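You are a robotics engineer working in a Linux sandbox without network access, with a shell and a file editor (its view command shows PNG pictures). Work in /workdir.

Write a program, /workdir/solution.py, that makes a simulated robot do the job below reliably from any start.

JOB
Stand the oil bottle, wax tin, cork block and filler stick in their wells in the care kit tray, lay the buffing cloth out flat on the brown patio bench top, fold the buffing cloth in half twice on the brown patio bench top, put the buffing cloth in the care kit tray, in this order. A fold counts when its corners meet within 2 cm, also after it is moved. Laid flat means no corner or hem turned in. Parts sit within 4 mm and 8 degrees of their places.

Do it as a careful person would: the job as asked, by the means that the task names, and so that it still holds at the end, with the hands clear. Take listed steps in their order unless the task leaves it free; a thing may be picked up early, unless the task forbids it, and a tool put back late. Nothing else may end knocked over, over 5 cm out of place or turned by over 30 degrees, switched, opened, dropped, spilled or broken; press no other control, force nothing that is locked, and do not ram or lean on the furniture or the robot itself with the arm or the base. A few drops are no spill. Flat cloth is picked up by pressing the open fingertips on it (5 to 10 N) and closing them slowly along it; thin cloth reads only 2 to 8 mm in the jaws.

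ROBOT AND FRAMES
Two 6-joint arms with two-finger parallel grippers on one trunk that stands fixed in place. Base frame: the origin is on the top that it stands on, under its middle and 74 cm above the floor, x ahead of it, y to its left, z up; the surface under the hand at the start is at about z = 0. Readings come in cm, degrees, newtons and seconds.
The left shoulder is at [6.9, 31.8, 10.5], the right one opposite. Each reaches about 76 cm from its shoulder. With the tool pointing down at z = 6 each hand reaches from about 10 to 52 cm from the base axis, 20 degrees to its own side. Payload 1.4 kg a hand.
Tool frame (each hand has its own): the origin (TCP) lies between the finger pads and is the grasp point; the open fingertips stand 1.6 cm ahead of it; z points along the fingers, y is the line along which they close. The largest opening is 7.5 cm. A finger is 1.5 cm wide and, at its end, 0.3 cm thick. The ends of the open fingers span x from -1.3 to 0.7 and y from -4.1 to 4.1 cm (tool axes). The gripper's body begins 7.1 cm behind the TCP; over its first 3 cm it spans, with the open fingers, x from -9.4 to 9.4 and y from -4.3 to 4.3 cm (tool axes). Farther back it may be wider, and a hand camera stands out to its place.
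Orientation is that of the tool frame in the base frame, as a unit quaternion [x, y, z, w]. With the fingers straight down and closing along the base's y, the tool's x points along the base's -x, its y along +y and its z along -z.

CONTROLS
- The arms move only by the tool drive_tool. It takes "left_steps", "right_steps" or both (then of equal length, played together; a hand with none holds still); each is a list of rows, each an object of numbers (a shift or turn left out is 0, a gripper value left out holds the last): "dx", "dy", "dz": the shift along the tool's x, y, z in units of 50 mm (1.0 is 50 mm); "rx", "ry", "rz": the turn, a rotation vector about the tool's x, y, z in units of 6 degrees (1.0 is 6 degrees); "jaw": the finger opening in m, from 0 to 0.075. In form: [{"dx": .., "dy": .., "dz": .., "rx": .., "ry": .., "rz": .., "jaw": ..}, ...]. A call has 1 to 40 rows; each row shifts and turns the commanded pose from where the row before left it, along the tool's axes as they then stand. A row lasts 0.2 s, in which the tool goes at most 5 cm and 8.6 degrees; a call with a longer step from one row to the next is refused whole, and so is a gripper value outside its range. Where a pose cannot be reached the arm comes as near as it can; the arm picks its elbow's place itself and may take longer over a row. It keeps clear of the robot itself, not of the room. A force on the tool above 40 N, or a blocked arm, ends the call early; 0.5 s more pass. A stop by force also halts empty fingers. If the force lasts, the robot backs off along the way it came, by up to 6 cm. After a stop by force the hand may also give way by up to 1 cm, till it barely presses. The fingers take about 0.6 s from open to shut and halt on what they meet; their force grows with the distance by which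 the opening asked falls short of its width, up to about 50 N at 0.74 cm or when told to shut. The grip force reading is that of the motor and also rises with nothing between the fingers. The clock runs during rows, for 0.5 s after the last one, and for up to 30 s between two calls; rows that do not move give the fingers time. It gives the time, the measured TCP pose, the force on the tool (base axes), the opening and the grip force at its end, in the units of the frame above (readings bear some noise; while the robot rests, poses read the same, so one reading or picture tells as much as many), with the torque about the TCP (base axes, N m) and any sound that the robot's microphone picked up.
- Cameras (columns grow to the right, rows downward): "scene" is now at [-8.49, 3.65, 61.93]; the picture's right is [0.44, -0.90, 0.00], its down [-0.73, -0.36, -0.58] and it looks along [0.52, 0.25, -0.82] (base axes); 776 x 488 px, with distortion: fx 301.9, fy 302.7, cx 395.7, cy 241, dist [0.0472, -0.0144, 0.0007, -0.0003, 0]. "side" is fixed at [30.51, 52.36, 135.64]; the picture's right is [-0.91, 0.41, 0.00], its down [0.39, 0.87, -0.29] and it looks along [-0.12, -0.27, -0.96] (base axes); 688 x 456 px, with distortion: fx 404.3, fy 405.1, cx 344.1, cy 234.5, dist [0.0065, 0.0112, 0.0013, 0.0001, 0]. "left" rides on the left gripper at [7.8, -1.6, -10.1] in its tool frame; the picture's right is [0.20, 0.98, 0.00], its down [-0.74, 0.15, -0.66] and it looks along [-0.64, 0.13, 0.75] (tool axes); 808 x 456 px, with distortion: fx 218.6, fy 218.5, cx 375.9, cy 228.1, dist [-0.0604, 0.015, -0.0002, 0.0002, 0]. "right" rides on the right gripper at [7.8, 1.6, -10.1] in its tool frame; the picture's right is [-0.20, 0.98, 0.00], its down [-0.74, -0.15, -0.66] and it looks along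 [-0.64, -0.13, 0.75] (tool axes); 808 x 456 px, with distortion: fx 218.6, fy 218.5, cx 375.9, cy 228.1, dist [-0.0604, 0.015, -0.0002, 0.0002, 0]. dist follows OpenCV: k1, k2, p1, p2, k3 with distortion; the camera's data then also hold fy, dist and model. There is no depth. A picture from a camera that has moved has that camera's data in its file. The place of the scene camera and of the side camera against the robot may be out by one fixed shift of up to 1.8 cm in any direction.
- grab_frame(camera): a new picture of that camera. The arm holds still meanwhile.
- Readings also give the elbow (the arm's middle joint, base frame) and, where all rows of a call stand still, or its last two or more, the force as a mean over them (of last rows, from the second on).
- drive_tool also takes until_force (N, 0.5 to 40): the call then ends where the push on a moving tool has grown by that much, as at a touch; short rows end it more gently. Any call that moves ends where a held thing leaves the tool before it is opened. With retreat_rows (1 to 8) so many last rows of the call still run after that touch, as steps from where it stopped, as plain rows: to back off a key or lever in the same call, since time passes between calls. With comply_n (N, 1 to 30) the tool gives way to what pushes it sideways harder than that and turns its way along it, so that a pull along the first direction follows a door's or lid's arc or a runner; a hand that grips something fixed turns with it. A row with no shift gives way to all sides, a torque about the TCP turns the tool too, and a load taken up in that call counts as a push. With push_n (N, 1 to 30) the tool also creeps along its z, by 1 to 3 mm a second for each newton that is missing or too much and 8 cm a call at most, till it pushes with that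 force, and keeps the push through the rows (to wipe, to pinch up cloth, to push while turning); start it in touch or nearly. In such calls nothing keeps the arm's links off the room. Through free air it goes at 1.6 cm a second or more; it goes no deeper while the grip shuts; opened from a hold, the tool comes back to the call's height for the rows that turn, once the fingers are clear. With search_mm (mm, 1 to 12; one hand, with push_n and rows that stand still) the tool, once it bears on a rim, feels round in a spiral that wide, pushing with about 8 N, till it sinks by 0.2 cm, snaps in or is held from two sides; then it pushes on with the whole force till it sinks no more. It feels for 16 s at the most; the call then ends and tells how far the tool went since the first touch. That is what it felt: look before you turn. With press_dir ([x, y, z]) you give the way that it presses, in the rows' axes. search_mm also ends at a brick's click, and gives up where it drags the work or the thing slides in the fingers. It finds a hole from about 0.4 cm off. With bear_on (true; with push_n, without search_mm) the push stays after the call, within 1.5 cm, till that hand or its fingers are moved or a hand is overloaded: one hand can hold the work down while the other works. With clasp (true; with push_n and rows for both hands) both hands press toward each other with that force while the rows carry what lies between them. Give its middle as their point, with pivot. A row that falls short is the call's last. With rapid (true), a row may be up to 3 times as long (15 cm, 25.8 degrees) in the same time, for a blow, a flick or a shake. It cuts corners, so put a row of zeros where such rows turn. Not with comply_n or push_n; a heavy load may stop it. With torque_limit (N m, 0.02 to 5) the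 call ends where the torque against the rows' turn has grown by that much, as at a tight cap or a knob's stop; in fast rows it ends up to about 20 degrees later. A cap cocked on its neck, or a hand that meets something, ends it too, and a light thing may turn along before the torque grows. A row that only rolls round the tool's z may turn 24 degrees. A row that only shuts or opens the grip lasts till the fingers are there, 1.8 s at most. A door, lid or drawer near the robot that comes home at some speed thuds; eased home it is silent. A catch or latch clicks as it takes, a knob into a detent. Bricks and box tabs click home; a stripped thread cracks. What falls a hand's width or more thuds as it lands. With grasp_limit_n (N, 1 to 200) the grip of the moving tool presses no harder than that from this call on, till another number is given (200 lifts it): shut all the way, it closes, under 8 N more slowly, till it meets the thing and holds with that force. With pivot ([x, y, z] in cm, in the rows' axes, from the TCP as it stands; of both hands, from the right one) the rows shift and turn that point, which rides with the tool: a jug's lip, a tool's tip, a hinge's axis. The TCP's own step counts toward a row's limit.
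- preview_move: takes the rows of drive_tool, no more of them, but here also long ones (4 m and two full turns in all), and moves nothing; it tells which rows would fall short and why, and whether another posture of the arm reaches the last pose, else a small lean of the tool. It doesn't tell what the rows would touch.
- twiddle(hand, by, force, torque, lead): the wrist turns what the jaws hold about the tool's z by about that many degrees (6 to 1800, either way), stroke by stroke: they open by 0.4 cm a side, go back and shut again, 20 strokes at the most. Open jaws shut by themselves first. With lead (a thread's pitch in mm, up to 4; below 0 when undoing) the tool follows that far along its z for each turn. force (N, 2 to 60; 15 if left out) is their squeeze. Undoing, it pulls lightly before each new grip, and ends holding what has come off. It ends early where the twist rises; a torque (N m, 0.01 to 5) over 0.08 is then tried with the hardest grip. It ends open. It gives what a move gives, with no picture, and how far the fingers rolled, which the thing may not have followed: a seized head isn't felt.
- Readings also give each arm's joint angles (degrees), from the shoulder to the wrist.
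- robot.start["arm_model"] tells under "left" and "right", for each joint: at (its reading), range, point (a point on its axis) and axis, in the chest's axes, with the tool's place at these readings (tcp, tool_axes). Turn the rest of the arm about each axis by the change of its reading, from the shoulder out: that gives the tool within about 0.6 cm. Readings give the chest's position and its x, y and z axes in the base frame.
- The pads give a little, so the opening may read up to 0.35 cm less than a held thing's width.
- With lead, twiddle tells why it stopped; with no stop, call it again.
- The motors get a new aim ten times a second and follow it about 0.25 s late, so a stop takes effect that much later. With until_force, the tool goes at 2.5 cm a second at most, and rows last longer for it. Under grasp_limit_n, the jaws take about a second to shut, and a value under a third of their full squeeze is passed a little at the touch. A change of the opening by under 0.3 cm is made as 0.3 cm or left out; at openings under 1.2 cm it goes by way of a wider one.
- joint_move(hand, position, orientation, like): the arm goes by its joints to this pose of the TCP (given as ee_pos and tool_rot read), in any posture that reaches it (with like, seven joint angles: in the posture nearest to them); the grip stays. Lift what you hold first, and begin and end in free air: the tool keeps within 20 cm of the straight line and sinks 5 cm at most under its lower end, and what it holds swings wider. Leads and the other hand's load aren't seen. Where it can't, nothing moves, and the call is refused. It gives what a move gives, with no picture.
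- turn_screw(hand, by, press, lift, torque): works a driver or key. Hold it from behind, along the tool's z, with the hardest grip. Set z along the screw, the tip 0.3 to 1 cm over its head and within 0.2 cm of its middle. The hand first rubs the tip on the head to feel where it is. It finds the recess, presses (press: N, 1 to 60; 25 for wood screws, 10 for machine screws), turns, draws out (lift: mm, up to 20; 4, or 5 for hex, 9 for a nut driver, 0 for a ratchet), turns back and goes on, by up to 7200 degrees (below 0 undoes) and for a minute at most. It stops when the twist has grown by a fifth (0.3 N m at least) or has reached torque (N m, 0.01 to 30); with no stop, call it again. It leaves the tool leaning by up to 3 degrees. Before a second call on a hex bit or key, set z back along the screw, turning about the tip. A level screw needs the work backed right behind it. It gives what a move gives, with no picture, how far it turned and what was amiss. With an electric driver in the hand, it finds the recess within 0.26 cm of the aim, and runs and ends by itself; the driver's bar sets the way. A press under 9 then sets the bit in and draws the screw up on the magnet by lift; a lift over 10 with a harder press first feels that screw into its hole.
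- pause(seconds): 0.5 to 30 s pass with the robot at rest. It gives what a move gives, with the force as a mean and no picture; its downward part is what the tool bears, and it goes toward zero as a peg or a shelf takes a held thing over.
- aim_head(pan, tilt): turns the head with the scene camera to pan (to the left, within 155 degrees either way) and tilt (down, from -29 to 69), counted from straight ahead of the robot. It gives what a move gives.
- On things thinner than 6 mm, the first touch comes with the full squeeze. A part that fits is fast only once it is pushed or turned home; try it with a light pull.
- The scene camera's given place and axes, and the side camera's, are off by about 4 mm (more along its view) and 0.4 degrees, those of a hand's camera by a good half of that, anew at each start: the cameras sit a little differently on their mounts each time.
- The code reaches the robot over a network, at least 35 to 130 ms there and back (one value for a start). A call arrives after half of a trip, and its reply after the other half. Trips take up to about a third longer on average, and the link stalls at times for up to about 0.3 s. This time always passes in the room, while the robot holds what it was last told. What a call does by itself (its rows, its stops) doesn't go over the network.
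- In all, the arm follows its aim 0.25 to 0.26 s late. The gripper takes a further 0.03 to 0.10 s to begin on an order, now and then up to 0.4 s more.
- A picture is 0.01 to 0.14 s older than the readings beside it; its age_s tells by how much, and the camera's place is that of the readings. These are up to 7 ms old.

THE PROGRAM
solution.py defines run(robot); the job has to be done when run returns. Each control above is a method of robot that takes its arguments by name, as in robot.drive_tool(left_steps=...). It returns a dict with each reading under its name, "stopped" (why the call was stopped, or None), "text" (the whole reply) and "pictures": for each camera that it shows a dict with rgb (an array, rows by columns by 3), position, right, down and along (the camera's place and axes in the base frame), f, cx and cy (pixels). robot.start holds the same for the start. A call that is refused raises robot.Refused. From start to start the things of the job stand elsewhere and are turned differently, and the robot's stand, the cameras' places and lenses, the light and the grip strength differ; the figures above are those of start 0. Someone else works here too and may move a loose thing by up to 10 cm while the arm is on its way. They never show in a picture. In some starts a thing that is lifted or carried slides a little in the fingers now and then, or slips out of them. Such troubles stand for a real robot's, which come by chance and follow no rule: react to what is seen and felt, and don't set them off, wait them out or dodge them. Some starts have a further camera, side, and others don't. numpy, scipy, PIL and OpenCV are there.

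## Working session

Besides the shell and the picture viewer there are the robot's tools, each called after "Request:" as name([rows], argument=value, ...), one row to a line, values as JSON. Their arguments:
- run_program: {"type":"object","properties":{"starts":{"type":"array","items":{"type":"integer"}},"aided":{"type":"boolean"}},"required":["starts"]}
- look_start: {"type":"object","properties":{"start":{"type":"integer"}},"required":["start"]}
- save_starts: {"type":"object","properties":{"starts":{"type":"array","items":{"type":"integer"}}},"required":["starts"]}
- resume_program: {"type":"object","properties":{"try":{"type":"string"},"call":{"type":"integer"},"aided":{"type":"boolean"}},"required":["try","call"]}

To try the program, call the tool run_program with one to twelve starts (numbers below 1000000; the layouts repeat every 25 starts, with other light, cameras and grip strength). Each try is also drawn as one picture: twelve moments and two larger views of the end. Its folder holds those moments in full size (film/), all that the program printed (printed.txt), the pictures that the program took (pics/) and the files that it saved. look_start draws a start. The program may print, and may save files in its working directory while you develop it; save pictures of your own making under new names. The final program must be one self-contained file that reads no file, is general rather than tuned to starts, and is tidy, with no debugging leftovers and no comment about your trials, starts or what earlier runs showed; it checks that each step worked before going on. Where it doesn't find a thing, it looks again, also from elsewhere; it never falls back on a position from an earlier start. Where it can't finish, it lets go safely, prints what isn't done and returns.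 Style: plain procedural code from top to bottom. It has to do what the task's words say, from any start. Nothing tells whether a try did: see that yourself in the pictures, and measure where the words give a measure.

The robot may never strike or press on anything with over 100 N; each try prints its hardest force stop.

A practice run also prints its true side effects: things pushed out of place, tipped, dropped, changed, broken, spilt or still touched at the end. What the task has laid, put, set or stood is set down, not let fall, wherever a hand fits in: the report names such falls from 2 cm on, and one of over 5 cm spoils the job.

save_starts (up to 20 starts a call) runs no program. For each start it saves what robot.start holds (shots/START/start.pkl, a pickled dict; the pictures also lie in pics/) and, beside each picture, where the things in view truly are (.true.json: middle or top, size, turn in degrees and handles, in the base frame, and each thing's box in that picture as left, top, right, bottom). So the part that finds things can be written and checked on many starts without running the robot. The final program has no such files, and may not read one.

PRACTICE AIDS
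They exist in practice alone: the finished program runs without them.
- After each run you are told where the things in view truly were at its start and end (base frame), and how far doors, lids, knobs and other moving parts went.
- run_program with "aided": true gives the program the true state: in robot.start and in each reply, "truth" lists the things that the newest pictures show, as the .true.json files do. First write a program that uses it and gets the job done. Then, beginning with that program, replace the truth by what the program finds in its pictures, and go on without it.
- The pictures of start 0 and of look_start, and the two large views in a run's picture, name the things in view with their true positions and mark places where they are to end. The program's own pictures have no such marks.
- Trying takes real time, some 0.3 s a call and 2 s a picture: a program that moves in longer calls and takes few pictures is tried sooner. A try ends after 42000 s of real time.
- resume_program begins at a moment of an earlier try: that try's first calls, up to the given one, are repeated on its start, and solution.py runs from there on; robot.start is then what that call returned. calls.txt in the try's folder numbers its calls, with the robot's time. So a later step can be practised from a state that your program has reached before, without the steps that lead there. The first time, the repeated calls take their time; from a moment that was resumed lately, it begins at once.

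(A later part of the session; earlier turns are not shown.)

```bash
cd /workdir; cat dev/src/00_head.py dev/src/40_motion.py dev/src/70_cloth.py dev/src/90_run.py
```

```text
"""Stock the care kit tray: stand four parts in their wells, then flatten, fold and stow the cloth.

Lengths are in cm and angles in degrees, in the robot's base frame unless said otherwise.
"""
import itertools
import math
from types import SimpleNamespace

import cv2
import numpy as np
from scipy.optimize import least_squares
from scipy.spatial.transform import Rotation

HANDS = ("left", "right")
UP = np.array([0.0, 0.0, 1.0])
DOWN = np.diag([-1.0, 1.0, -1.0])

# The arms: pan, shoulder, elbow, wrist pitch, wrist side and roll.
ARM_BASE = {"left": np.array([6.0, 30.0, 10.5]), "right": np.array([6.0, -30.0, 10.5])}
SHOULDER_OUT, UPPER_ARM, WRIST_LINK = 2.0, 26.4, 7.4
FOREARM = np.array([24.5, 0.0, 6.0])
TOOL_OFFSET = np.array([4.4, 0.0, 16.63])
FINGERTIP = np.array([0.1, 0.0, 1.6])
JOINT_LOW = np.array([-148.0, -88.0, -68.0, -178.0, -88.0, -118.0])
JOINT_HIGH = np.array([148.0, 118.0, 57.0, -2.0, 88.0, 118.0])
FRICTION_LAG = np.array([0.37, 1.12, 0.86, 0.78, 0.7, 0.74])
STIFFNESS = np.array([80.0, 80.0, 80.0, 10.0, 10.0, 10.0])
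# How far out an arm may be: its joints' zeros, its base's place, and its camera's place and aim.
ERROR_SPREAD = np.array([1.5, 1.5, 2.0, 2.5, 2.5, 4.0] + [2.0] * 3 + [0.15] * 3 + [0.3] * 3)
# Tool poses from which a hand's camera sees the tray: offset from the tray, pitch, side tilt and roll.
CALIBRATION_VIEWS = {
    "left": (((0, 4, 20), 22, 0, 0), ((12, -4, 19), 27, 0, 0), ((8, 8, 19), 22, 0, -40),
             ((-2, -12, 20), 25, 0, 50), ((-6, 0, 18), 15, 20, 0)),
    "right": (((0, -14, 22), 35, 0, 0), ((-10, -14, 20), 22, 0, 0), ((-12, -8, 22), 30, 0, -40),
              ((6, -20, 20), 27, 0, 50), ((6, -24, 24), 35, 30, 40)),
}

# The tray, in its own frame: the origin is under its middle, x points to the rack with the wells.
TRAY_HALF, TRAY_HEIGHT, TRAY_FLOOR, RACK_TOP = (16.5, 12.8), 3.6, 0.6, 2.3
BAY_CENTRE, BAY_HALF = np.array([-3.93, 0.0]), (11.94, 12.17)
RACK_CENTRE, RACK_HALF = np.array([12.2, 0.0]), (3.67, 12.17)
TRAY_WALLS = (((-16.19, 0), (0.31, 12.8)), ((8.27, 0), (0.26, 12.8)), ((16.19, 0), (0.31, 12.8)),
              ((0, -12.49), (16.5, 0.31)), ((0, 12.49), (16.5, 0.31)))

# Colours against the bench's, as logarithms (brightness when lit from above, red over green, green over blue),
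# and how loosely they hold: steel mirrors what is round it.
AMBER, BROWN, BLACK = (-0.1, 0.2, 0.3, 1), (-0.1, 0.02, 0.13, 1), (-0.35, -0.25, -0.25, 1)
STEEL, YELLOW, CORK = (0.15, -0.22, -0.12, 2.2), (0.31, -0.07, 0.7, 1), (0.25, -0.03, 0.11, 1)
GREY, GREEN, ORANGE = (0.5, -0.19, -0.17, 1), (0.1, -0.3, -0.16, 1), (0.24, 0.02, 0.16, 1)
SHADE = np.array([-0.75, 0.07, 0.06])
# The parts in the order of the job. A size is a radius or two half sides; grip is how far above the foot
# the fingers end; sure is the score from which a sighting counts.
# A profile runs from the foot to the top's middle: share of the size, height, colour from there on.
PARTS = (
    SimpleNamespace(name="oil bottle", size=(1.95,), height=10.4, grip=4.0, sure=0.95, well=(2.08,), seat=np.array([12.28, -8.85]),
                    profile=((1, 0, BROWN), (1, 7.25, AMBER), (0.59, 8.55, BLACK), (0.59, 10.4, BLACK), (0, 10.4, None))),
    SimpleNamespace(name="wax tin", size=(2.7,), height=3.8, grip=2.05, sure=1.0, well=(2.83,), seat=np.array([12.28, -2.23]),
                    profile=((1, 0, STEEL), (1, 3.8, None), (0.91, 3.8, YELLOW), (0, 3.8, None))),
    SimpleNamespace(name="cork block", size=(2.8, 1.8), height=3.8, grip=2.05, sure=1.25, well=(2.95, 1.95), seat=np.array([12.28, 5.02]),
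                    profile=((1, 0, CORK), (1, 3.8, CORK), (0, 3.8, None))),
    SimpleNamespace(name="filler stick", size=(0.9,), height=6.8, grip=4.3, sure=1.05, well=(1.03,), seat=np.array([12.28, 9.84]),
                    profile=((1, 0, GREY), (1, 2.0, GREEN), (1, 4.35, ORANGE), (1, 6.8, ORANGE), (0, 6.8, None))),
)
GRIP_FORCE, GRIP_SLACK, RELEASE_SLACK = 40.0, 2.4, 1.0
CLOTH_SIDE, PINCH_OPENING, RIDGE_OPENING = 35.0, 4.0, 4.4
# --------------------------------------------------------------------------- moving


class Trouble(Exception):
    """A step didn't go as planned; its text says how."""


def read_pose(reading, hand):
    return np.array(reading[hand + "_ee_pos"], float), Rotation.from_quat(reading[hand + "_tool_rot"]).as_matrix()


def note(job, reading):
    """Keep the readings of a reply."""
    job.reading = reading
    for hand, side in zip(HANDS, (-1, 1)):
        j = reading[hand + "_joint angles"]
        job.q[hand] = np.array([side * j[0], j[1], j[3] - 90, j[4] - 90, -side * (j[5] - 90), -side * j[6]])


def tool(job, hand):
    return true_pose(job, hand, job.q[hand])


def width(job, hand):
    return job.reading[hand + "_width"]


def reachable(job, hand, pose):
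    return joints_for(job, hand, pose) is not None


def row_between(a, b):
    shift, turn = a[1].T @ (b[0] - a[0]) / 5, rotvec(a[1].T @ b[1]) / 6
    return dict(zip(("dx", "dy", "dz", "rx", "ry", "rz"), np.r_[shift, turn].tolist()))


def steps_between(a, b, step, turn):
    return max(norm(b[0] - a[0]) / step, norm(rotvec(a[1].T @ b[1])) / turn)


def drive(job, rows, **options):
    """Play rows; a call that is stopped or falls short leaves the arms commanded to where they are."""
    try:
        note(job, job.robot.drive_tool(**{hand + "_steps": steps for hand, steps in rows.items()}, **options))
    except job.robot.Refused as refusal:
        raise Trouble(refusal)
    problem = job.reading["stopped"] or next((line for line in job.reading["text"].splitlines() if "out of reach" in line), None)
    if problem:
        job.command.update({hand: read_pose(job.reading, hand) for hand in (HANDS if job.reading["stopped"] else rows)})
        raise Trouble(problem)


def send(job, commands, jaws=None, **options):
    """Play equally long lists of commanded poses, splitting the steps that are too long for a row.

    jaws gives a hand's opening, or a list of openings for its steps.
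    """
    rows = {hand: [] for hand in commands}
    openings = {hand: np.atleast_1d(opening) for hand, opening in (jaws or {}).items()}
    for k, poses in enumerate(zip(*commands.values())):
        pieces = 1 + int(max(steps_between(job.command[hand], pose, 4.8, 8.3) for hand, pose in zip(commands, poses)))
        for hand, pose in zip(commands, poses):
            between = [blend(job.command[hand], pose, piece / pieces) for piece in range(pieces + 1)]
            rows[hand] += [row_between(a, b) for a, b in zip(between, between[1:])]
            job.command[hand] = pose
            if k < len(openings.get(hand, ())):
                rows[hand][-pieces]["jaw"] = min(float(openings[hand][k]), 7.5) / 100
    for first in range(0, len(next(iter(rows.values()))), 40):
        drive(job, {hand: rows[hand][first:first + 40] for hand in rows}, **options)


def give(hand, q, force):
    """How far the soft joints give way when the fingertips bear down with a force."""
    tips = [tip_of(forward(hand, q + 0.1 * step))[2] for step in np.r_[np.zeros((1, 6)), np.eye(6)]]
    return np.degrees(force * np.degrees((np.array(tips[1:]) - tips[0]) / 0.1) / 100 / STIFFNESS)


def keeps_apart(job, paths, apart=1.2):
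    """Whether the arms stay that far apart along these paths, or at least come no nearer than they are."""
    least = min(apart, arm_gap(job, job.q) - 0.3)
    return all(arm_gap(job, {**job.q, **dict(zip(paths, step))}) > least for step in zip(*paths.values()))


def follow(job, paths, jaws=None, forces=None, apart=1.2, **options):
    """Take the joints through equally long paths, each command leading by the joint's friction.

    forces tells for each hand and step how hard the fingertips are to bear down.
    """
    if not keeps_apart(job, paths, apart):
        raise Trouble("the arms would meet")
    commands = {}
    for hand, path in paths.items():
        previous, commanded = job.q[hand], inverse(hand, job.command[hand])
        lead = 0 if commanded is None else np.clip(commanded - previous, -FRICTION_LAG, FRICTION_LAG)
        commands[hand] = []
        for k, q in enumerate(path):
            aim = q - give(hand, q, forces[hand][k]) if forces else q
            moves = np.abs(aim - previous) > 0.04
            lead, previous = np.where(moves, np.sign(aim - previous) * FRICTION_LAG, lead), np.where(moves, aim, previous)
            commands[hand].append(forward(hand, aim + lead))
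    send(job, commands, jaws, **options)


def learn_drift(job, hand, q, share=0.25):
    """After a free move to these joint angles, correct what the arm is believed to be commanded to."""
    wanted, reached = forward(hand, q), forward(hand, job.q[hand])
    miss = np.r_[reached[0] - wanted[0], rotvec(reached[1] @ wanted[1].T)]
    job.command[hand] = nudge(job.command[hand], miss * max(share, 0.8 * (norm(miss[:3]) > 0.6)))
    return norm(miss[:3])


def eased(length):
    """Shares of a way of so many full steps, with shorter steps at both ends."""
    speeds = np.r_[0.35, 0.7, np.ones(max(0, math.ceil(length - 1.8))), 0.6, 0.3] if length > 1 else np.ones(2)
    return np.cumsum(speeds) / speeds.sum()


def must_reach(job, hand, pose):
    q = joints_for(job, hand, pose, -8)
    if q is None:
        raise Trouble(f"the {hand} hand can't reach {pose[0].round(1)}")
    return np.clip(q, JOINT_LOW, JOINT_HIGH)


def glide(job, routes, step=2.5, jaws=None):
    """Move the hands in straight lines through their routes' poses, in step with each other."""
    routes = {hand: [tool(job, hand), *route] for hand, route in routes.items()}
    legs = np.max([[steps_between(a, b, step, 6) + 1e-6 for a, b in zip(route, route[1:])] for route in routes.values()], axis=0)
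    marks = np.interp(eased(legs.sum()) * legs.sum(), np.r_[0, np.cumsum(legs)], np.arange(len(legs) + 1))
    places = [(min(int(mark), len(legs) - 1), mark) for mark in marks]
    follow(job, {hand: [must_reach(job, hand, blend(route[leg], route[leg + 1], mark - leg)) for leg, mark in places]
                 for hand, route in routes.items()}, jaws)


def joint_paths(job, routes, step=3.5):
    """Paths that turn each joint evenly from one pose of a route to the next, in step with each other."""
    stops = {hand: np.array([job.q[hand], *(must_reach(job, hand, pose) for pose in route)]) for hand, route in routes.items()}
    legs = 1e-6
    for hand, qs in stops.items():
        poses = [[forward(hand, q) for q in np.linspace(a, b, 5)] for a, b in zip(qs, qs[1:])]
        legs = np.maximum(legs, [4 * max(steps_between(a, b, step, 7) for a, b in zip(leg, leg[1:])) for leg in poses])
    marks = eased(legs.sum()) * legs.sum()
    return {hand: np.array([np.interp(marks, np.r_[0, np.cumsum(legs)], joint) for joint in qs.T]).T
            for hand, qs in stops.items()}


def raised(job, hand, pose, height):
    """The pose lifted straight up till the fingertips are at least at that height."""
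    tip = tip_of(pose)
    return pose if tip[2] >= height else nearest_pose(job, hand, at_height(tip, height), pose[1], joints_for(job, hand, pose))


def spare_room(job, hand, path, opening):
    """By how much a path clears everything beyond the berth that is wanted; that is less near its two ends."""
    poses = [true_pose(job, hand, q) for q in (job.q[hand], *path)]
    tips, room = np.array([tip_of(pose) for pose in poses]), clearance(job, hand, poses, opening)
    spare = []
    for values, wanted in ((room, 2.5), (tips[:, 2], 6.0)):
        allowed = [values[end] - 0.3 + 0.4 * np.linalg.norm(tips[:, :2] - tips[end, :2], axis=1) for end in (0, -1)]
        spare.append((values - np.minimum(wanted, np.min(allowed, axis=0))).min())
    return min(spare)


def travel(job, goals, jaws=None):
    """Take the hands to their goals through free air, going as high as it takes to clear everything."""
    options = []
    for height in (0, 8, 10.5, 13, 16, 20, 25, 30):
        paths = joint_paths(job, {hand: [raised(job, hand, pose, height * share) for pose, share in (
            (tool(job, hand), 0.5), (tool(job, hand), 1), (goal, 1), (goal, 0.5), (goal, 0))] for hand, goal in goals.items()})
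        options.append((min(spare_room(job, hand, path, max(width(job, hand), (jaws or {}).get(hand, 0)))
                            for hand, path in paths.items()), paths))
        if options[-1][0] >= 0:
            break
    spare, paths = max(options, key=lambda option: option[0])
    if spare < -1.2:
        raise Trouble("there is no free way for the hand")
    if len(goals) == 2 and not keeps_apart(job, paths):
        for hand in HANDS if keeps_apart(job, {"left": paths["left"]}) else HANDS[::-1]:
            travel(job, {hand: goals[hand]}, jaws and {hand: jaws[hand]})
        return
    follow(job, paths, jaws)
    if max(learn_drift(job, hand, path[-1]) for hand, path in paths.items()) > 3.5:
        raise Trouble("a hand didn't get to its place")


def carry(job, routes, axes=None, step=2.5):
    """Move the fingertips in straight lines through points, the tools keeping as near as they can to these axes."""
    poses = {hand: [] for hand in routes}
    for hand, route in routes.items():
        start, q = tool(job, hand), job.q[hand]
        points = np.array([tip_of(start), *route], float)
        for along in np.arange(1, 3 * len(route) + 1) / 3:
            tip = np.array([np.interp(along, np.arange(len(points)), values) for values in points.T])
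            wanted = blend(start, (start[0], axes[hand]), min(1.0, along / min(2, len(route))))[1] if axes else start[1]
            poses[hand].append(nearest_pose(job, hand, tip, wanted, q))
            q = must_reach(job, hand, poses[hand][-1])
    follow(job, joint_paths(job, poses, step))


def come_to(job, goals, step=1.5):
    """Go straight to poses nearby, let the arms settle and learn how far they fall short."""
    glide(job, {hand: [pose] for hand, pose in goals.items()}, step)
    note(job, job.robot.pause(seconds=0.5))
    for hand, pose in goals.items():
        learn_drift(job, hand, must_reach(job, hand, pose), 0.5)


def set_jaws(job, openings, **options):
    """Open or shut the fingers of still hands through these lists of openings."""
    drive(job, {hand: [{"jaw": min(opening, 7.5) / 100} for opening in steps] for hand, steps in openings.items()}, **options)


def bearing(hand, point):
    return heading(point[:2] - ARM_BASE[hand][:2])


def within_reach(job, hand, pose, margin=4.0):
    """The pose, with the tool tipped outward by as little as it takes for the arm to get there."""
    axis = -rot_z(bearing(hand, pose[0]))[:, 1]
    for tip in np.arange(0, 100, 1.5):
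        tipped = pose[0], rot(axis * tip) @ pose[1]
        if joints_for(job, hand, tipped, margin) is not None:
            return tipped
    raise Trouble(f"the {hand} hand can't reach {pose[0].round(1)}")


def nearest_pose(job, hand, tip, axes, q=None):
    """The pose with the fingertips at a point whose axes come as near to these as the arm allows."""
    if joints_for(job, hand, tip_pose(tip, axes), 7) is not None:
        return tip_pose(tip, axes)
    low, high = joint_low(tip[2] + 1.6) + 7, JOINT_HIGH - 7
    q = np.array([bearing(hand, tip), 20, -10, -60, 0, 0]) if q is None else np.clip(q, low + 0.1, high - 0.1)

    def misfit(q):
        pose = true_pose(job, hand, q)
        out = (pose[0] - pose[1] @ TOOL_OFFSET - ARM_BASE[hand])[:2] @ direction(q[0])
        return np.r_[(tip_of(pose) - tip) * 60, rotvec(pose[1] @ axes.T), 30 * max(0, 5 - out)]

    pose = true_pose(job, hand, least_squares(misfit, q, bounds=(low, high), max_nfev=40, ftol=1e-4).x)
    if norm(tip_of(pose) - tip) > 0.5:
        raise Trouble(f"the {hand} hand can't reach {np.round(tip, 1)}")
    return pose


def easy_pose(job, hand, point, roll=0.0, pitch=0.0):
    """The tool at a point, tipped outward by that pitch or as much more as it takes to get there."""
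    point = np.asarray(point, float)
    return within_reach(job, hand, (point, rot_z(bearing(hand, point)) @ rot_y(-pitch) @ rot_z(roll) @ DOWN))


def rest_pose(job, hand, angle=None):
    """Raised and turned outward, clear of the work and of the scene camera's view of it."""
    angle = (55 if hand == "left" else -70) if angle is None else angle
    return easy_pose(job, hand, at_height(ARM_BASE[hand][:2] + 30 * direction(angle), 24), pitch=30)


def park(job, hands=HANDS):
    away = {hand: rest_pose(job, hand) for hand in hands if norm(rest_pose(job, hand)[0] - tool(job, hand)[0]) > 3}
    if away:
        travel(job, away)
# --------------------------------------------------------------------------- seeing the cloth


def yellowness(view):
    """Near 1 on the cloth, near 0 on wood and on white."""
    r, g, b = cv2.split(smooth(view, 0.7))
    return np.clip(((g - b) / (g + b + 12) - 0.2) / 0.24, 0, 1) * np.clip((g / (r + 3) - 0.56) / 0.08, 0, 1)


def cloth_shape(job, view, z=0.2, cell=0.2):
    """The largest yellow patch, the tin aside, mapped on the level z, or None. Its outline runs anticlockwise."""
    tin = PARTS[1]
    hide_part(view, tin, seat_pose(job, tin))
    ground = grid_points((-25, 75), (-75, 100), cell, z)
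    mask = sample(yellowness(view) * ~view.hidden, project(view, ground)) > 0.5
    mask = cv2.morphologyEx(mask.astype(np.uint8), cv2.MORPH_OPEN, np.ones((3, 3)))
    mask = cv2.morphologyEx(mask, cv2.MORPH_CLOSE, np.ones((5, 5)))
    contour = max(cv2.findContours(mask, cv2.RETR_EXTERNAL, cv2.CHAIN_APPROX_NONE)[0], key=cv2.contourArea, default=None)
    if contour is None or cv2.contourArea(contour) * cell ** 2 < 40:
        return None
    mask = cv2.drawContours(np.zeros_like(mask), [contour], 0, 1, -1)
    points = ground[mask > 0][:, :2]
    return SimpleNamespace(outline=ground[contour[:, 0, 1], contour[:, 0, 0], :2], points=points, middle=points.mean(0),
                           cover=len(points) * (cell / CLOTH_SIDE) ** 2, cell=cell, origin=ground[0, 0, :2], level=z,
                           depth=cv2.distanceTransform(mask, cv2.DIST_L2, 5) * cell)


def depth_in(shape, points):
    """How far points lie inside the shape's outline."""
    return sample(shape.depth, ((points - shape.origin) / shape.cell)[..., ::-1])


def see_cloth(job):
    """Get the arms out of the way and look for the cloth: on the bench first, then to the sides."""
    park(job)
    shape = cloth_shape(job, look_towards(job, (36, -18)))
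    if shape and shape.middle[1] < 25:
        return shape
    travel(job, {"left": rest_pose(job, "left", 0)})
    for place in ((10, 60), (30, 40), (30, -45)):
        shape = cloth_shape(job, look_towards(job, place))
        if shape:
            return shape
    raise Trouble("the cloth isn't in sight")


def hem_pixels(view, yellow, points, normals, reach):
    """Which of these points of an outline have the cloth's edge within reach along their normals, and the edge's pixels."""
    pixels = project(view, points[:, None] + np.linspace(-reach, reach, 41)[:, None] * normals[:, None])
    inside = sample(yellow, pixels) > 0.5
    found = visible(view, pixels).all(1) & inside[:, :2].all(1) & ~inside[:, -2:].any(1)
    return found, project(view, points + ((inside.mean(1) - 0.5) * 2 * reach)[:, None] * normals)[found]


def aiming_error(job, hand, shape):
    """How far the fingertips truly are from where they are reckoned, by the cloth's outline in the hand's picture."""
    view, tip = look(job, hand), tip_of(tool(job, hand))
    reckoned, yellow, change = view.pose, yellowness(view), np.zeros(6)
    along = np.roll(shape.outline, -4, 0) - np.roll(shape.outline, 4, 0)
    normals = np.c_[along[:, 1], -along[:, 0], np.zeros(len(along))] / (np.linalg.norm(along, axis=1)[:, None] + 1e-9)
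    points = np.c_[shape.outline, np.full(len(along), shape.level)]
    near = np.flatnonzero(np.linalg.norm(points - tip, axis=1) < 27)[::4]
    for reach in (2.4, 1.4, 1.0):
        found, pixels = hem_pixels(view, yellow, points[near], normals[near], reach)
        if found.sum() < 8:
            return np.zeros(3)
        seen, facing = points[near[found]], normals[near[found]]

        def misfit(change):
            view.pose = nudge(reckoned, change)
            off = ((on_plane(view, pixels, shape.level) - seen) * facing).sum(1)
            return np.r_[off / (0.15 + np.linalg.norm(seen - tip, axis=1) / 70), change / (0.5, 0.5, 0.2, 0.3, 0.3, 0.5)]

        change = least_squares(misfit, change, loss="soft_l1", max_nfev=15).x
        view.pose = nudge(reckoned, change)
    error = compose(view.pose, compose(invert(reckoned), (tip, np.eye(3))))[0] - tip
    job.trace("aim", hand, error, change[3:], found.sum(), round(np.median(np.abs(misfit(change))), 1))
    return at_height(error, 0)


def sharp_corners(outline, most=125):
    """Indices of the points where an outline turns a corner of at most so many degrees."""
    ahead, behind = np.roll(outline, -18, 0) - outline, np.roll(outline, 18, 0) - outline
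    angles = np.degrees(np.arctan2(ahead[:, 0] * behind[:, 1] - ahead[:, 1] * behind[:, 0], (ahead * behind).sum(1))) % 360
    angles += np.arange(len(angles)) * 1e-6
    least = np.min([np.roll(angles, shift) for shift in range(-15, 16)], axis=0)
    return np.flatnonzero((angles == least) & (angles < most))


def stretches(outline, corners, first, way):
    """Stretches of an outline from one of its corners, one way round: where each ends, how far it bows, and if at a corner."""
    order = (first + way * np.arange(len(outline) // 2)) % len(outline)
    points = outline[order] - outline[first]
    lengths = np.linalg.norm(points, axis=1) + 1e-9
    bows = np.tril(np.abs(points[:, None, 0] * points[:, 1] - points[:, None, 1] * points[:, 0]) / lengths[:, None]).max(1)
    ends = {*np.flatnonzero(np.isin(order, corners)), *(np.argmax(lengths > length) for length in (21, 24.5, 28, 31.5))}
    return [(outline[order[end]], bows[end], order[end] in corners) for end in ends if 19 < lengths[end] < CLOTH_SIDE + 3]


def four_sides(shape):
    """The quadrilateral that fits a shape: its corners, anticlockwise from the far left, the sides that follow them,
    and how much cloth is missing at each corner."""
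    centre, size, angle = cv2.minAreaRect(shape.outline.astype(np.float32))
    corners = cv2.boxPoints((centre, size, angle)).astype(float)
    turn = wrap(angle, 90)
    corners = corners[np.argsort([(heading(corner - centre) - turn) % 360 for corner in corners])]
    for band in (4.0, 2.0, 1.2):
        lines = []
        for a, b in zip(corners, np.roll(corners, -1, 0)):
            along, out = (shape.outline - a) @ unit(b - a) / norm(b - a), (shape.outline - a) @ direction(heading(b - a) - 90)
            points = shape.outline[(np.abs(along - 0.5) < 0.42) & (np.abs(out) < band)]
            dx, dy, x, y = cv2.fitLine(np.r_[points, [a, b]].astype(np.float32), cv2.DIST_L1, 0, 0.01, 0.01).ravel()
            lines.append((-dy, dx, dy * x - dx * y))
        crossings = np.cross(np.roll(lines, 1, 0), lines)
        corners = crossings[:, :2] / crossings[:, 2:]
    gaps = np.linalg.norm(shape.points - corners[:, None], axis=-1).min(1)
    return SimpleNamespace(corners=corners, sides=np.linalg.norm(np.roll(corners, -1, 0) - corners, axis=1), gaps=gaps)
# --------------------------------------------------------------------------- the job


def run(robot):
    job = begin(robot)
    undone = [f"stand the {part.name} in its well" for part in PARTS] + ["lay out and fold the cloth", "put the cloth in the tray"]
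    try:
        rise_clear(job)
        calibrate(job)
        for part in PARTS:
            stand_in_well(job, part)
            undone.pop(0)
        shape = fold_cloth(job)
        undone.pop(0)
        stow(job, shape)
        undone.pop(0)
        park(job)
    except Trouble as trouble:
        print(f"Stopped: {trouble}. Not done: {'; '.join(undone)}.")
```

```bash
cd /workdir; cat dev/src/50_looking.py dev/dbg.py dev/x_all.py dev/build.py dev/t74.py dev/t75.py
```

```text
# --------------------------------------------------------------------------- looking and calibrating


def look(job, camera):
    """A new picture, with its camera's pose corrected by the calibration."""
    view = make_view(job.robot.grab_frame(camera=camera)["pictures"][camera])
    if camera in HANDS:
        q = inverse(camera, compose(view.given, invert(job.mount[camera])))
        view.q = job.q[camera] = job.q[camera] if q is None else q
        view.pose = camera_pose(job, camera, view.q)
        hide_hand(view, job.mount[camera], width(job, camera))
    else:
        view.pose = view.given[0] + job.scene_error[:3], view.given[1] @ rot(job.scene_error[3:])
    return view


def look_towards(job, point):
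    """A picture of the scene camera with the head turned to a point."""
    offset = at_height(point, 0) - job.head
    aim = np.array([heading(offset), min(65.0, math.degrees(math.atan2(-offset[2], norm(offset[:2]))))])
    if norm(aim - job.reading["head pan, tilt"]) > 4:
        note(job, job.robot.aim_head(pan=float(aim[0]), tilt=float(aim[1])))
    return look(job, "scene")


def calibrate_scene(job, view):
    """Correct the scene camera's pose by a view of it that has been fitted to the tray."""
    job.scene_error = np.r_[view.pose[0] - view.given[0], rotvec(view.given[1].T @ view.pose[1])]


def calibrate_arm(job, hand, match=None):
    """Fit the arm's errors to all its camera's sightings of the tray, this match being the newest."""
    if match:
        keep = slice(None, None, 1 + len(match.points) // 70)
        lens = SimpleNamespace(focal=match.view.focal, centre=match.view.centre, dist=match.view.dist)
        job.sightings[hand].append((lens, match.view.q, place_points(job.tray, match.points[keep]),
                                    match.pixels[keep], match.across[keep]))
    home = np.array([0.0, 26.0, -16.0, -10.0, 0.0, 0.0])

    def misfit(errors):
        drift = true_pose(job, hand, home, errors)[0] - forward(hand, home)[0]
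        return np.concatenate([errors / ERROR_SPREAD, drift / job.drift_spread] + [
            ((project(lens, points, camera_pose(job, hand, q, errors)) - pixels) * across).sum(1) / 1.2
            for lens, q, points, pixels, across in job.sightings[hand]])

    job.errors[hand] = least_squares(misfit, job.errors[hand], loss="soft_l1", f_scale=2, max_nfev=12).x
    return true_pose(job, hand, home)[0] - forward(hand, home)[0]


def sight_tray(job, hand):
    """Take a picture with a hand's camera and, if it shows the tray well, learn from it."""
    view = look(job, hand)
    expected = view.pose
    if not job.sightings[hand]:
        aim_at_rack(view, job.tray, 45, range(-9, 10, 3))
    match = fit_to_tray(view, job.tray)
    if match and len(match.points) > 150:
        calibrate_arm(job, hand, match)
    else:
        view.pose, match = expected, None
    return view, match


def calibrate(job):
    """Find the tray, and learn from views of it how far the arms' and cameras' readings are out."""
    for point in ((38, 8), (35, -25), (30, 40), (38, 8)):
        view = look_towards(job, point)
        job.tray = spot_tray(view)
        if job.tray:
            break
    else:
        raise Trouble("the tray isn't in sight")
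    for hand in HANDS:
        for offset, pitch, side, roll in CALIBRATION_VIEWS[hand]:
            point = job.tray[0] + offset
            pose = point, rot_z(bearing(hand, point)) @ rot_y(-pitch) @ rot_x(side) @ rot_z(roll) @ DOWN
            if reachable(job, hand, pose):
                travel(job, {hand: pose})
                note(job, job.robot.pause(seconds=0.5))
                sight_tray(job, hand)
        park(job, [hand])
        if len(job.sightings[hand]) < 3:
            raise Trouble(f"the {hand} hand's camera doesn't find the tray")
        if hand == "left":
            shift = at_height(calibrate_arm(job, hand), 0)
            job.tray, job.drift_spread = (job.tray[0] - shift, job.tray[1]), 0.25
            job.sightings[hand] = [(lens, q, points - shift, *rest) for lens, q, points, *rest in job.sightings[hand]]
            job.errors[hand][6:9] -= shift
            view.pose = view.pose[0] - shift, view.pose[1]
            fit_to_tray(view, job.tray, (0.4, 0.5), (4, 3, 2))
            calibrate_scene(job, view)


def begin(robot):
    """The job's state, as the start gives it."""
    start = robot.start
    job = SimpleNamespace(
        robot=robot, q={}, command={hand: read_pose(start, hand) for hand in HANDS}, tray=None, places={}, failed_spots=[],
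        head=np.array(start["pictures"]["scene"]["position"], float), scene_error=np.zeros(6), drift_spread=3.0,
        errors={hand: np.zeros(15) for hand in HANDS}, sightings={hand: [] for hand in HANDS},
        load=dict.fromkeys(HANDS, np.zeros((0, 3))),
        mount={hand: compose(invert(read_pose(start, hand)), given_pose(start["pictures"][hand])) for hand in HANDS})
    note(job, start)
    return job


def rise_clear(job):
    """Take both hands straight up, then to their rests."""
    routes = {}
    for hand in HANDS:
        position, axes = tool(job, hand)
        routes[hand] = [within_reach(job, hand, (position + rise * UP, axes)) for rise in (2, 5, 8, 12)]
    glide(job, routes)
    follow(job, joint_paths(job, {hand: [rest_pose(job, hand)] for hand in HANDS}))
"""dev helpers: truth, logging"""
import os,sys,pickle,time,core
from core import *
np.set_printoptions(precision=2,suppress=True,linewidth=200)
def start_no(): return int(os.getcwd().split('start')[-1])
LOGF=None
def log(*a):
    global LOGF
    if LOGF is None: LOGF=open('log.txt','w')
    print(*a,file=LOGF,flush=True)
class Spy:
    """wraps robot: remembers truth, keeps pictures"""
    def __init__(s,robot): s.r=robot; s.start=robot.start; s.Refused=robot.Refused; s.truth={t['name']:t for t in robot.start.get('truth') or []}; s.n=0; s.pics=[]; s.calls=0; s.t0=time.time(); s.cmd={h:read_pose(robot.start,h) for h in HANDS}; s.moves=[]
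    def __getattr__(s,name):
        f=getattr(s.r,name)
        def g(**kw):
            r=f(**kw); s.calls+=1
            if name=='drive_tool':
                for h in HANDS:
                    if h+'_steps' not in kw: continue
                    Q=[]
                    for w in kw[h+'_steps']:
                        s.cmd[h]=compose(s.cmd[h],(5*np.array([w.get(k,0) for k in('dx','dy','dz')]),rot(6*np.array([w.get(k,0) for k in('rx','ry','rz')])))); Q.append(inverse(h,s.cmd[h]))
                    if r['stopped']: s.cmd[h]=read_pose(r,h)
                    s.moves.append((h,Q,inverse(h,read_pose(r,h)),r['stopped'],s.calls))
            if name=='grab_frame':
                s.n+=1; s.truth.update({t['name']:t for t in r.get('truth') or []}); s.seen=[t['name'] for t in r.get('truth') or []]
            elif r.get('stopped'): log('STOPPED',name,r['stopped'][:170])
            elif name=='drive_tool' and 'out of reach' in r['text']: log('SHORT',[l for l in r['text'].splitlines() if 'out of reach' in l],[np.round(r[h+'_ee_pos']).tolist() for h in HANDS],[np.round(r[h+'_joint angles']).tolist() for h in HANDS])
            return r
        return g
_look=core.look
def look(job,camera,tag=''):
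    v=_look(job,camera); v.cam=camera; v.tag=tag; v.truth=dict(job.robot.truth); v.reading={k:x for k,x in job.reading.items() if k not in('pictures','text','truth','arm_model')}; v.arms={h:job.q[h].copy() for h in HANDS}
    w=SimpleNamespace(**vars(v)); os.makedirs('v',exist_ok=True); w.file=f'v/{len(job.robot.pics):03d}.png'; cv2.imwrite(w.file,v.rgb,[cv2.IMWRITE_PNG_COMPRESSION,1]); w.rgb=None; w.hidden=np.packbits(v.hidden); w.call=job.robot.calls
    job.robot.pics.append(w); return v
core.look=look
def dump(job):
    job.trace=job.hook=None
    pickle.dump((SimpleNamespace(**{k:v for k,v in vars(job).items() if k!='robot'}),job.robot.pics),open('views.pkl','wb'))
def load(run,keep=None):
    job,V=pickle.load(open(f'/workdir/runs/{run}/views.pkl','rb')); V=[v for v in V if not keep or keep(v)]; job.trace=print
    for v in V:
        v.rgb=cv2.imread(f'/workdir/runs/{run}/{v.file}') if hasattr(v,'file') else cv2.imdecode(v.png,1); v.hidden=np.unpackbits(v.hidden)[:v.rgb[:,:,0].size].reshape(v.rgb.shape[:2])>0
    return job,V
def keep(job,name): pickle.dump(SimpleNamespace(**{k:v for k,v in vars(job).items() if k not in('robot','reading','trace','hook')}),open(f'job_{name}.pkl','wb')); log('KEEP',name,'calls',job.robot.calls,'t',job.reading['time'])
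def restore(robot,run,name):
    job=pickle.load(open(f'/workdir/runs/{run}/job_{name}.pkl','rb')); job.robot=robot; job.trace=log; job.failed_spots=[]; job.hook=lambda name:cloth(job,'h '+name); note(job,robot.start); job.load=getattr(job,'load',dict.fromkeys(HANDS,np.zeros((0,3)))); return job
def miss(job,hand,pose):
    p,R=tool(job,hand); return p-pose[0],rotvec(R@pose[1].T)
def cloth(job,tag,cam='scene'):
    look(job,cam,tag); return truth_log(job,tag)
def truth_log(job,tag):
    t=job.robot.truth['buffing cloth']; C=np.array(t['own_corners'])
    log('CLOTH',tag,'' if 'buffing cloth' in job.robot.seen else 'STALE',C.tolist(),t['lies_open'],'t',job.reading['time'],'calls',job.robot.calls)
    return C
def tag(job,name): job.robot.pics[-1].tag=name
def spread(C): return round(max(norm(a[:2]-b[:2]) for a in C for b in C),1)
def wrap_fn(name,after=None,before=None):
    f=getattr(core,name)
    def g(*a,**k):
        if before: before(*a,**k)
        r=f(*a,**k)
        if after: after(r,*a,**k)
        return r
    setattr(core,name,g); globals()[name]=g
def _take(job,shape,spots,**k):
    [v for v in job.robot.pics if v.cam=='scene'][-1].spots=spots
wrap_fn('take',before=_take)
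def _pinched(r,job,spots,*a,**k):
    for h,p in spots.items(): log('  pinch',h,tip_of(p)[:2].round(1),'yaw',round(heading(p[1][:,1])-90),'tilt',round(math.degrees(math.acos(-p[1][2,2]))),'off',(tip_of(tool(job,h))-tip_of(p)).round(1),'w',width(job,h))
wrap_fn('pinch',_pinched)
def _pressed(r,job,spots,force,*a,**k):
    log('  press',force,*[((tip_of(tool(job,h))-tip_of(p)).round(1),job.reading[h+'_force']) for h,p in spots.items()])
wrap_fn('press',_pressed)
def true_parts(job,seated=True):
    for part in PARTS:
        job.places[part.name]=compose(job.tray,(at_height(part.seat,.6),np.eye(3)))

def parts_from_truth(job):
    for part in PARTS:
        for n,t in job.robot.truth.items():
            if n.endswith(part.name): job.places[part.name]=(at_height(t['centre'],t['foot_top_z'][0]),rot_z(t['yaw']+90))
def state(job,name):
    shape=see_cloth(job); t=job.robot.truth['buffing cloth']['lies_open']; tag(job,f'{name} {t} {shape.cover:.2f}'); C=truth_log(job,name)
    if shape.cover>.7 or name[0]!='s':
        q=four_sides(shape); log('  quad',q.corners.round(1).tolist(),'sides',q.sides.round(1),'gaps',q.gaps.round(1)); shape.quad=q
    if name[0]!='s':
        D=np.linalg.norm(C[:,None]-C,axis=-1); log('  pairs',np.sort(D[np.triu_indices(4,1)]).round(1))
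    return shape,t
def guarded(f):
    def run(robot):
        import traceback
        box=[]
        try: f(Spy(robot),box)
        except Exception as e: log('FAILED',traceback.format_exc()[-900:])
        finally:
            if box: dump(box[0])
    return run
def end_job(robot,run):
    job=pickle.load(open(f'/workdir/runs/{run}/views.pkl','rb'))[0]; job.robot=robot; job.trace=log; note(job,robot.start); return job
def corners(job): return np.array(job.robot.truth['buffing cloth']['own_corners'])
def closeup(job,hand,point,tag,yaw=None,z=7):
    yaw=bearing(hand,point) if yaw is None else yaw
    p=at_height(np.array(point[:2])-3*direction(yaw),z)
    travel(job,{hand:nearest_pose(job,hand,p,attitude(yaw,10),job.q[hand])},{hand:7.5}); note(job,job.robot.pause(seconds=.5)); look(job,hand,tag); return truth_log(job,tag)
def dist(job,tag,cam='scene'):
    C=cloth(job,tag,cam); log('  d01 d12 d23 d30 d02 d13',[float(round(norm(C[i]-C[j]),1)) for i,j in ((0,1),(1,2),(2,3),(3,0),(0,2),(1,3))]); return C
def take_at(job,pts,yaws=None):
    spots={h:pinch_pose(job,h,np.array(p[:2]),(yaws or {}).get(h,0)) for h,p in pts.items()}
    travel(job,{h:above(p,4) for h,p in spots.items()},dict.fromkeys(spots,4)); pinch(job,spots); return spots
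def rapid(job,hands,offsets):
    rows={}
    for h in hands:
        base=job.command[h]; poses=[base]+[(base[0]+np.array(o[:3],float),rot(np.array(o[3:6] if len(o)>3 else (0,0,0),float))@base[1]) for o in offsets]
        rows[h]=[row_between(a,b) for a,b in zip(poses,poses[1:])]; job.command[h]=poses[-1]
    drive(job,rows,rapid=True)
def jshake(job,hands,dqs):
    rows={}
    for h in hands:
        q=inverse(h,job.command[h]); poses=[job.command[h]]+[forward(h,q+np.array(d,float)) for d in dqs]
        rows[h]=[row_between(a,b) for a,b in zip(poses,poses[1:])]; job.command[h]=poses[-1]
    t=job.reading['time']; drive(job,rows,rapid=True); log('  shake took',round(job.reading['time']-t,1),len(dqs),[l for l in job.reading['text'].split('\n') if 'reach' in l or 'stop' in l])
def variant():
    import fcntl
    with open('/workdir/dev/queue.txt','r+') as f:
        fcntl.flock(f,fcntl.LOCK_EX); L=f.read().splitlines(); f.seek(0); f.truncate(); f.write('\n'.join(L[1:]))
    log('VARIANT',L[0]); return SimpleNamespace(**eval('dict(%s)'%L[0]))
def flat108(robot,box):
    job=restore(robot,'042_start108','parts'); box.append(job)
    travel(job,{h:above(rest_pose(job,h),1) for h in HANDS})
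    return job,state(job,'s5')[0]
def pairs(job,tag,cam='scene',P=((0,1),(3,2))):
    look(job,cam,tag); C=corners(job); log('PAIRS',tag,*[(C[j]-C[i]).round(1) for i,j in P],'z',C[:,2],'tips',*[tip_of(tool(job,h)).round(1) for h in HANDS],'w',[width(job,h) for h in HANDS],'' if 'buffing cloth' in job.robot.seen else 'STALE'); return C
def move_tips(job,routes,axes,step=2.5): carry(job,routes,axes,step)
def half108(robot,box,run='052_start108'):
    job=end_job(robot,run); box.append(job); job.hook=lambda n:None
    job.command={h:read_pose(robot.start,h) for h in HANDS}
    for k in range(2): travel(job,{h:above(rest_pose(job,h),1-k) for h in HANDS})
    return job,state(job,'f1')[0]
def hooks(job):
    job.trace=log; count=itertools.count()
    def hook(name,shape=None):
        if shape is None: look(job,'scene')
        t=job.robot.truth['buffing cloth']; C=np.array(t['own_corners']); D=np.sort(np.linalg.norm(C[:,None]-C,axis=-1)[np.triu_indices(4,1)]).round(1); k=next(count)
        s=f"@{k} {name} call {job.robot.calls} t {job.reading['time']:.0f} open {t['lies_open']}"+('' if 'buffing cloth' in job.robot.seen else ' STALE')
        if shape is not None:
            s+=f' cover {shape.cover:.2f}'
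            if name!='flat' or shape.cover>.75: q=four_sides(shape); s+=f' sides {q.sides.round(1)} gaps {q.gaps.round(1)}'
            pickle.dump(SimpleNamespace(**{k:v for k,v in vars(job).items() if k not in('robot','reading','trace','hook')}),open(f'job_{job.robot.calls}.pkl','wb'))
        if name!='flat': s+=f' pairs {D} w {[width(job,h) for h in HANDS]}'
        log(s); log('   C',C.tolist()); [v for v in job.robot.pics if v.cam=='scene'][-1].tag=f"{name}{k} {t['lies_open']}"
    job.hook=hook
def resume(robot,box,run,call):
    job=pickle.load(open(f'/workdir/runs/{run}/job_{call}.pkl','rb')); job.robot=robot; note(job,robot.start); box.append(job); hooks(job); return job
import sys; sys.path.insert(0,'/workdir/dev')
from dbg import *
@guarded
def run(robot,box):
    B=core.begin
    def begin(r): job=B(r); box.append(job); hooks(job); return job
    core.begin=begin; core.print=log
    S=core.stand_in_well
    def stand(job,part): S(job,part); log('DONE',part.name,job.reading['time'],robot.calls)
    core.stand_in_well=stand
    core.run(robot); log('END',box[0].reading['time'],robot.calls)
import glob,sys
src='\n\n'.join(open(f).read().rstrip('\n')+'\n' for f in sorted(glob.glob('/workdir/dev/src/*.py')))
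open('/workdir/dev/core.py','w').write(src)
if 'final' in sys.argv: open('/workdir/solution.py','w').write(src)
from show import *
ims=[];lab=[]
for d in sorted(glob.glob(f'/workdir/runs/{sys.argv[1]}*')):
    run=d.split('/')[-1]; job,V=load(run,lambda v:v.tag); k=[i for i,v in enumerate(V) if v.tag.startswith('hang')]
    if not k: continue
    for v in (V[k[0]-1],V[k[0]+1]): ims.append(top(v,(10,58),(-46,4),.165)); lab.append(run[9:]+' '+v.tag)
    C=[np.array(v.truth['buffing cloth']['own_corners']) for v in V[k[0]-1:k[0]+2]]; o=[int(np.argmax(C[0][:,:2]@w)) for w in ((1,1),(-1,1),(1,-1),(-1,-1))]
    print(run,'FL NL FR NR',o,'z',C[0][o,2],*[f'L {(c[o[1]]-c[o[0]]).round(1)} R {(c[o[3]]-c[o[2]]).round(1)}' for c in C[1:]])
mont(ims,4,1,'/workdir/dev/m1.png',lab)
from show import *
ims=[];lab=[]; H=sys.argv[2]
for d in sorted(glob.glob(f'/workdir/runs/{sys.argv[1]}*')):
    run=d.split('/')[-1]; job,V=load(run,lambda v:v.cam in HANDS or v.tag.startswith('hang')); k=[i for i,v in enumerate(V) if v.tag.startswith('hang')]
    if not k: continue
    W=[v for v in V[:k[0]] if v.cam==H][-2:]
    for v,n in zip(W,('hover','shut')):
        C=np.array(v.truth['buffing cloth']['own_corners']); s=1 if H=='left' else -1; c=C[[int(np.argmax(C[:,:2]@w)) for w in ((1,s),(-1,s))]]; t=tip_of(true_pose(job,H,v.q))
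        print(run,n,'tip',t.round(1),'far,near',(c-t)[:,0].round(1),'y',(c-t)[:,1].round(1),'sum',(c-t)[:,0].sum().round(1),'len',round(norm(c[0]-c[1]),1),end=' | ')
    print(); ims.append(cv2.resize(v.rgb[0:260,100:660,::-1],None,fx=.9,fy=.9)); lab.append(run[9:])
mont(ims,3,1,'/workdir/dev/m1.png',lab)
```

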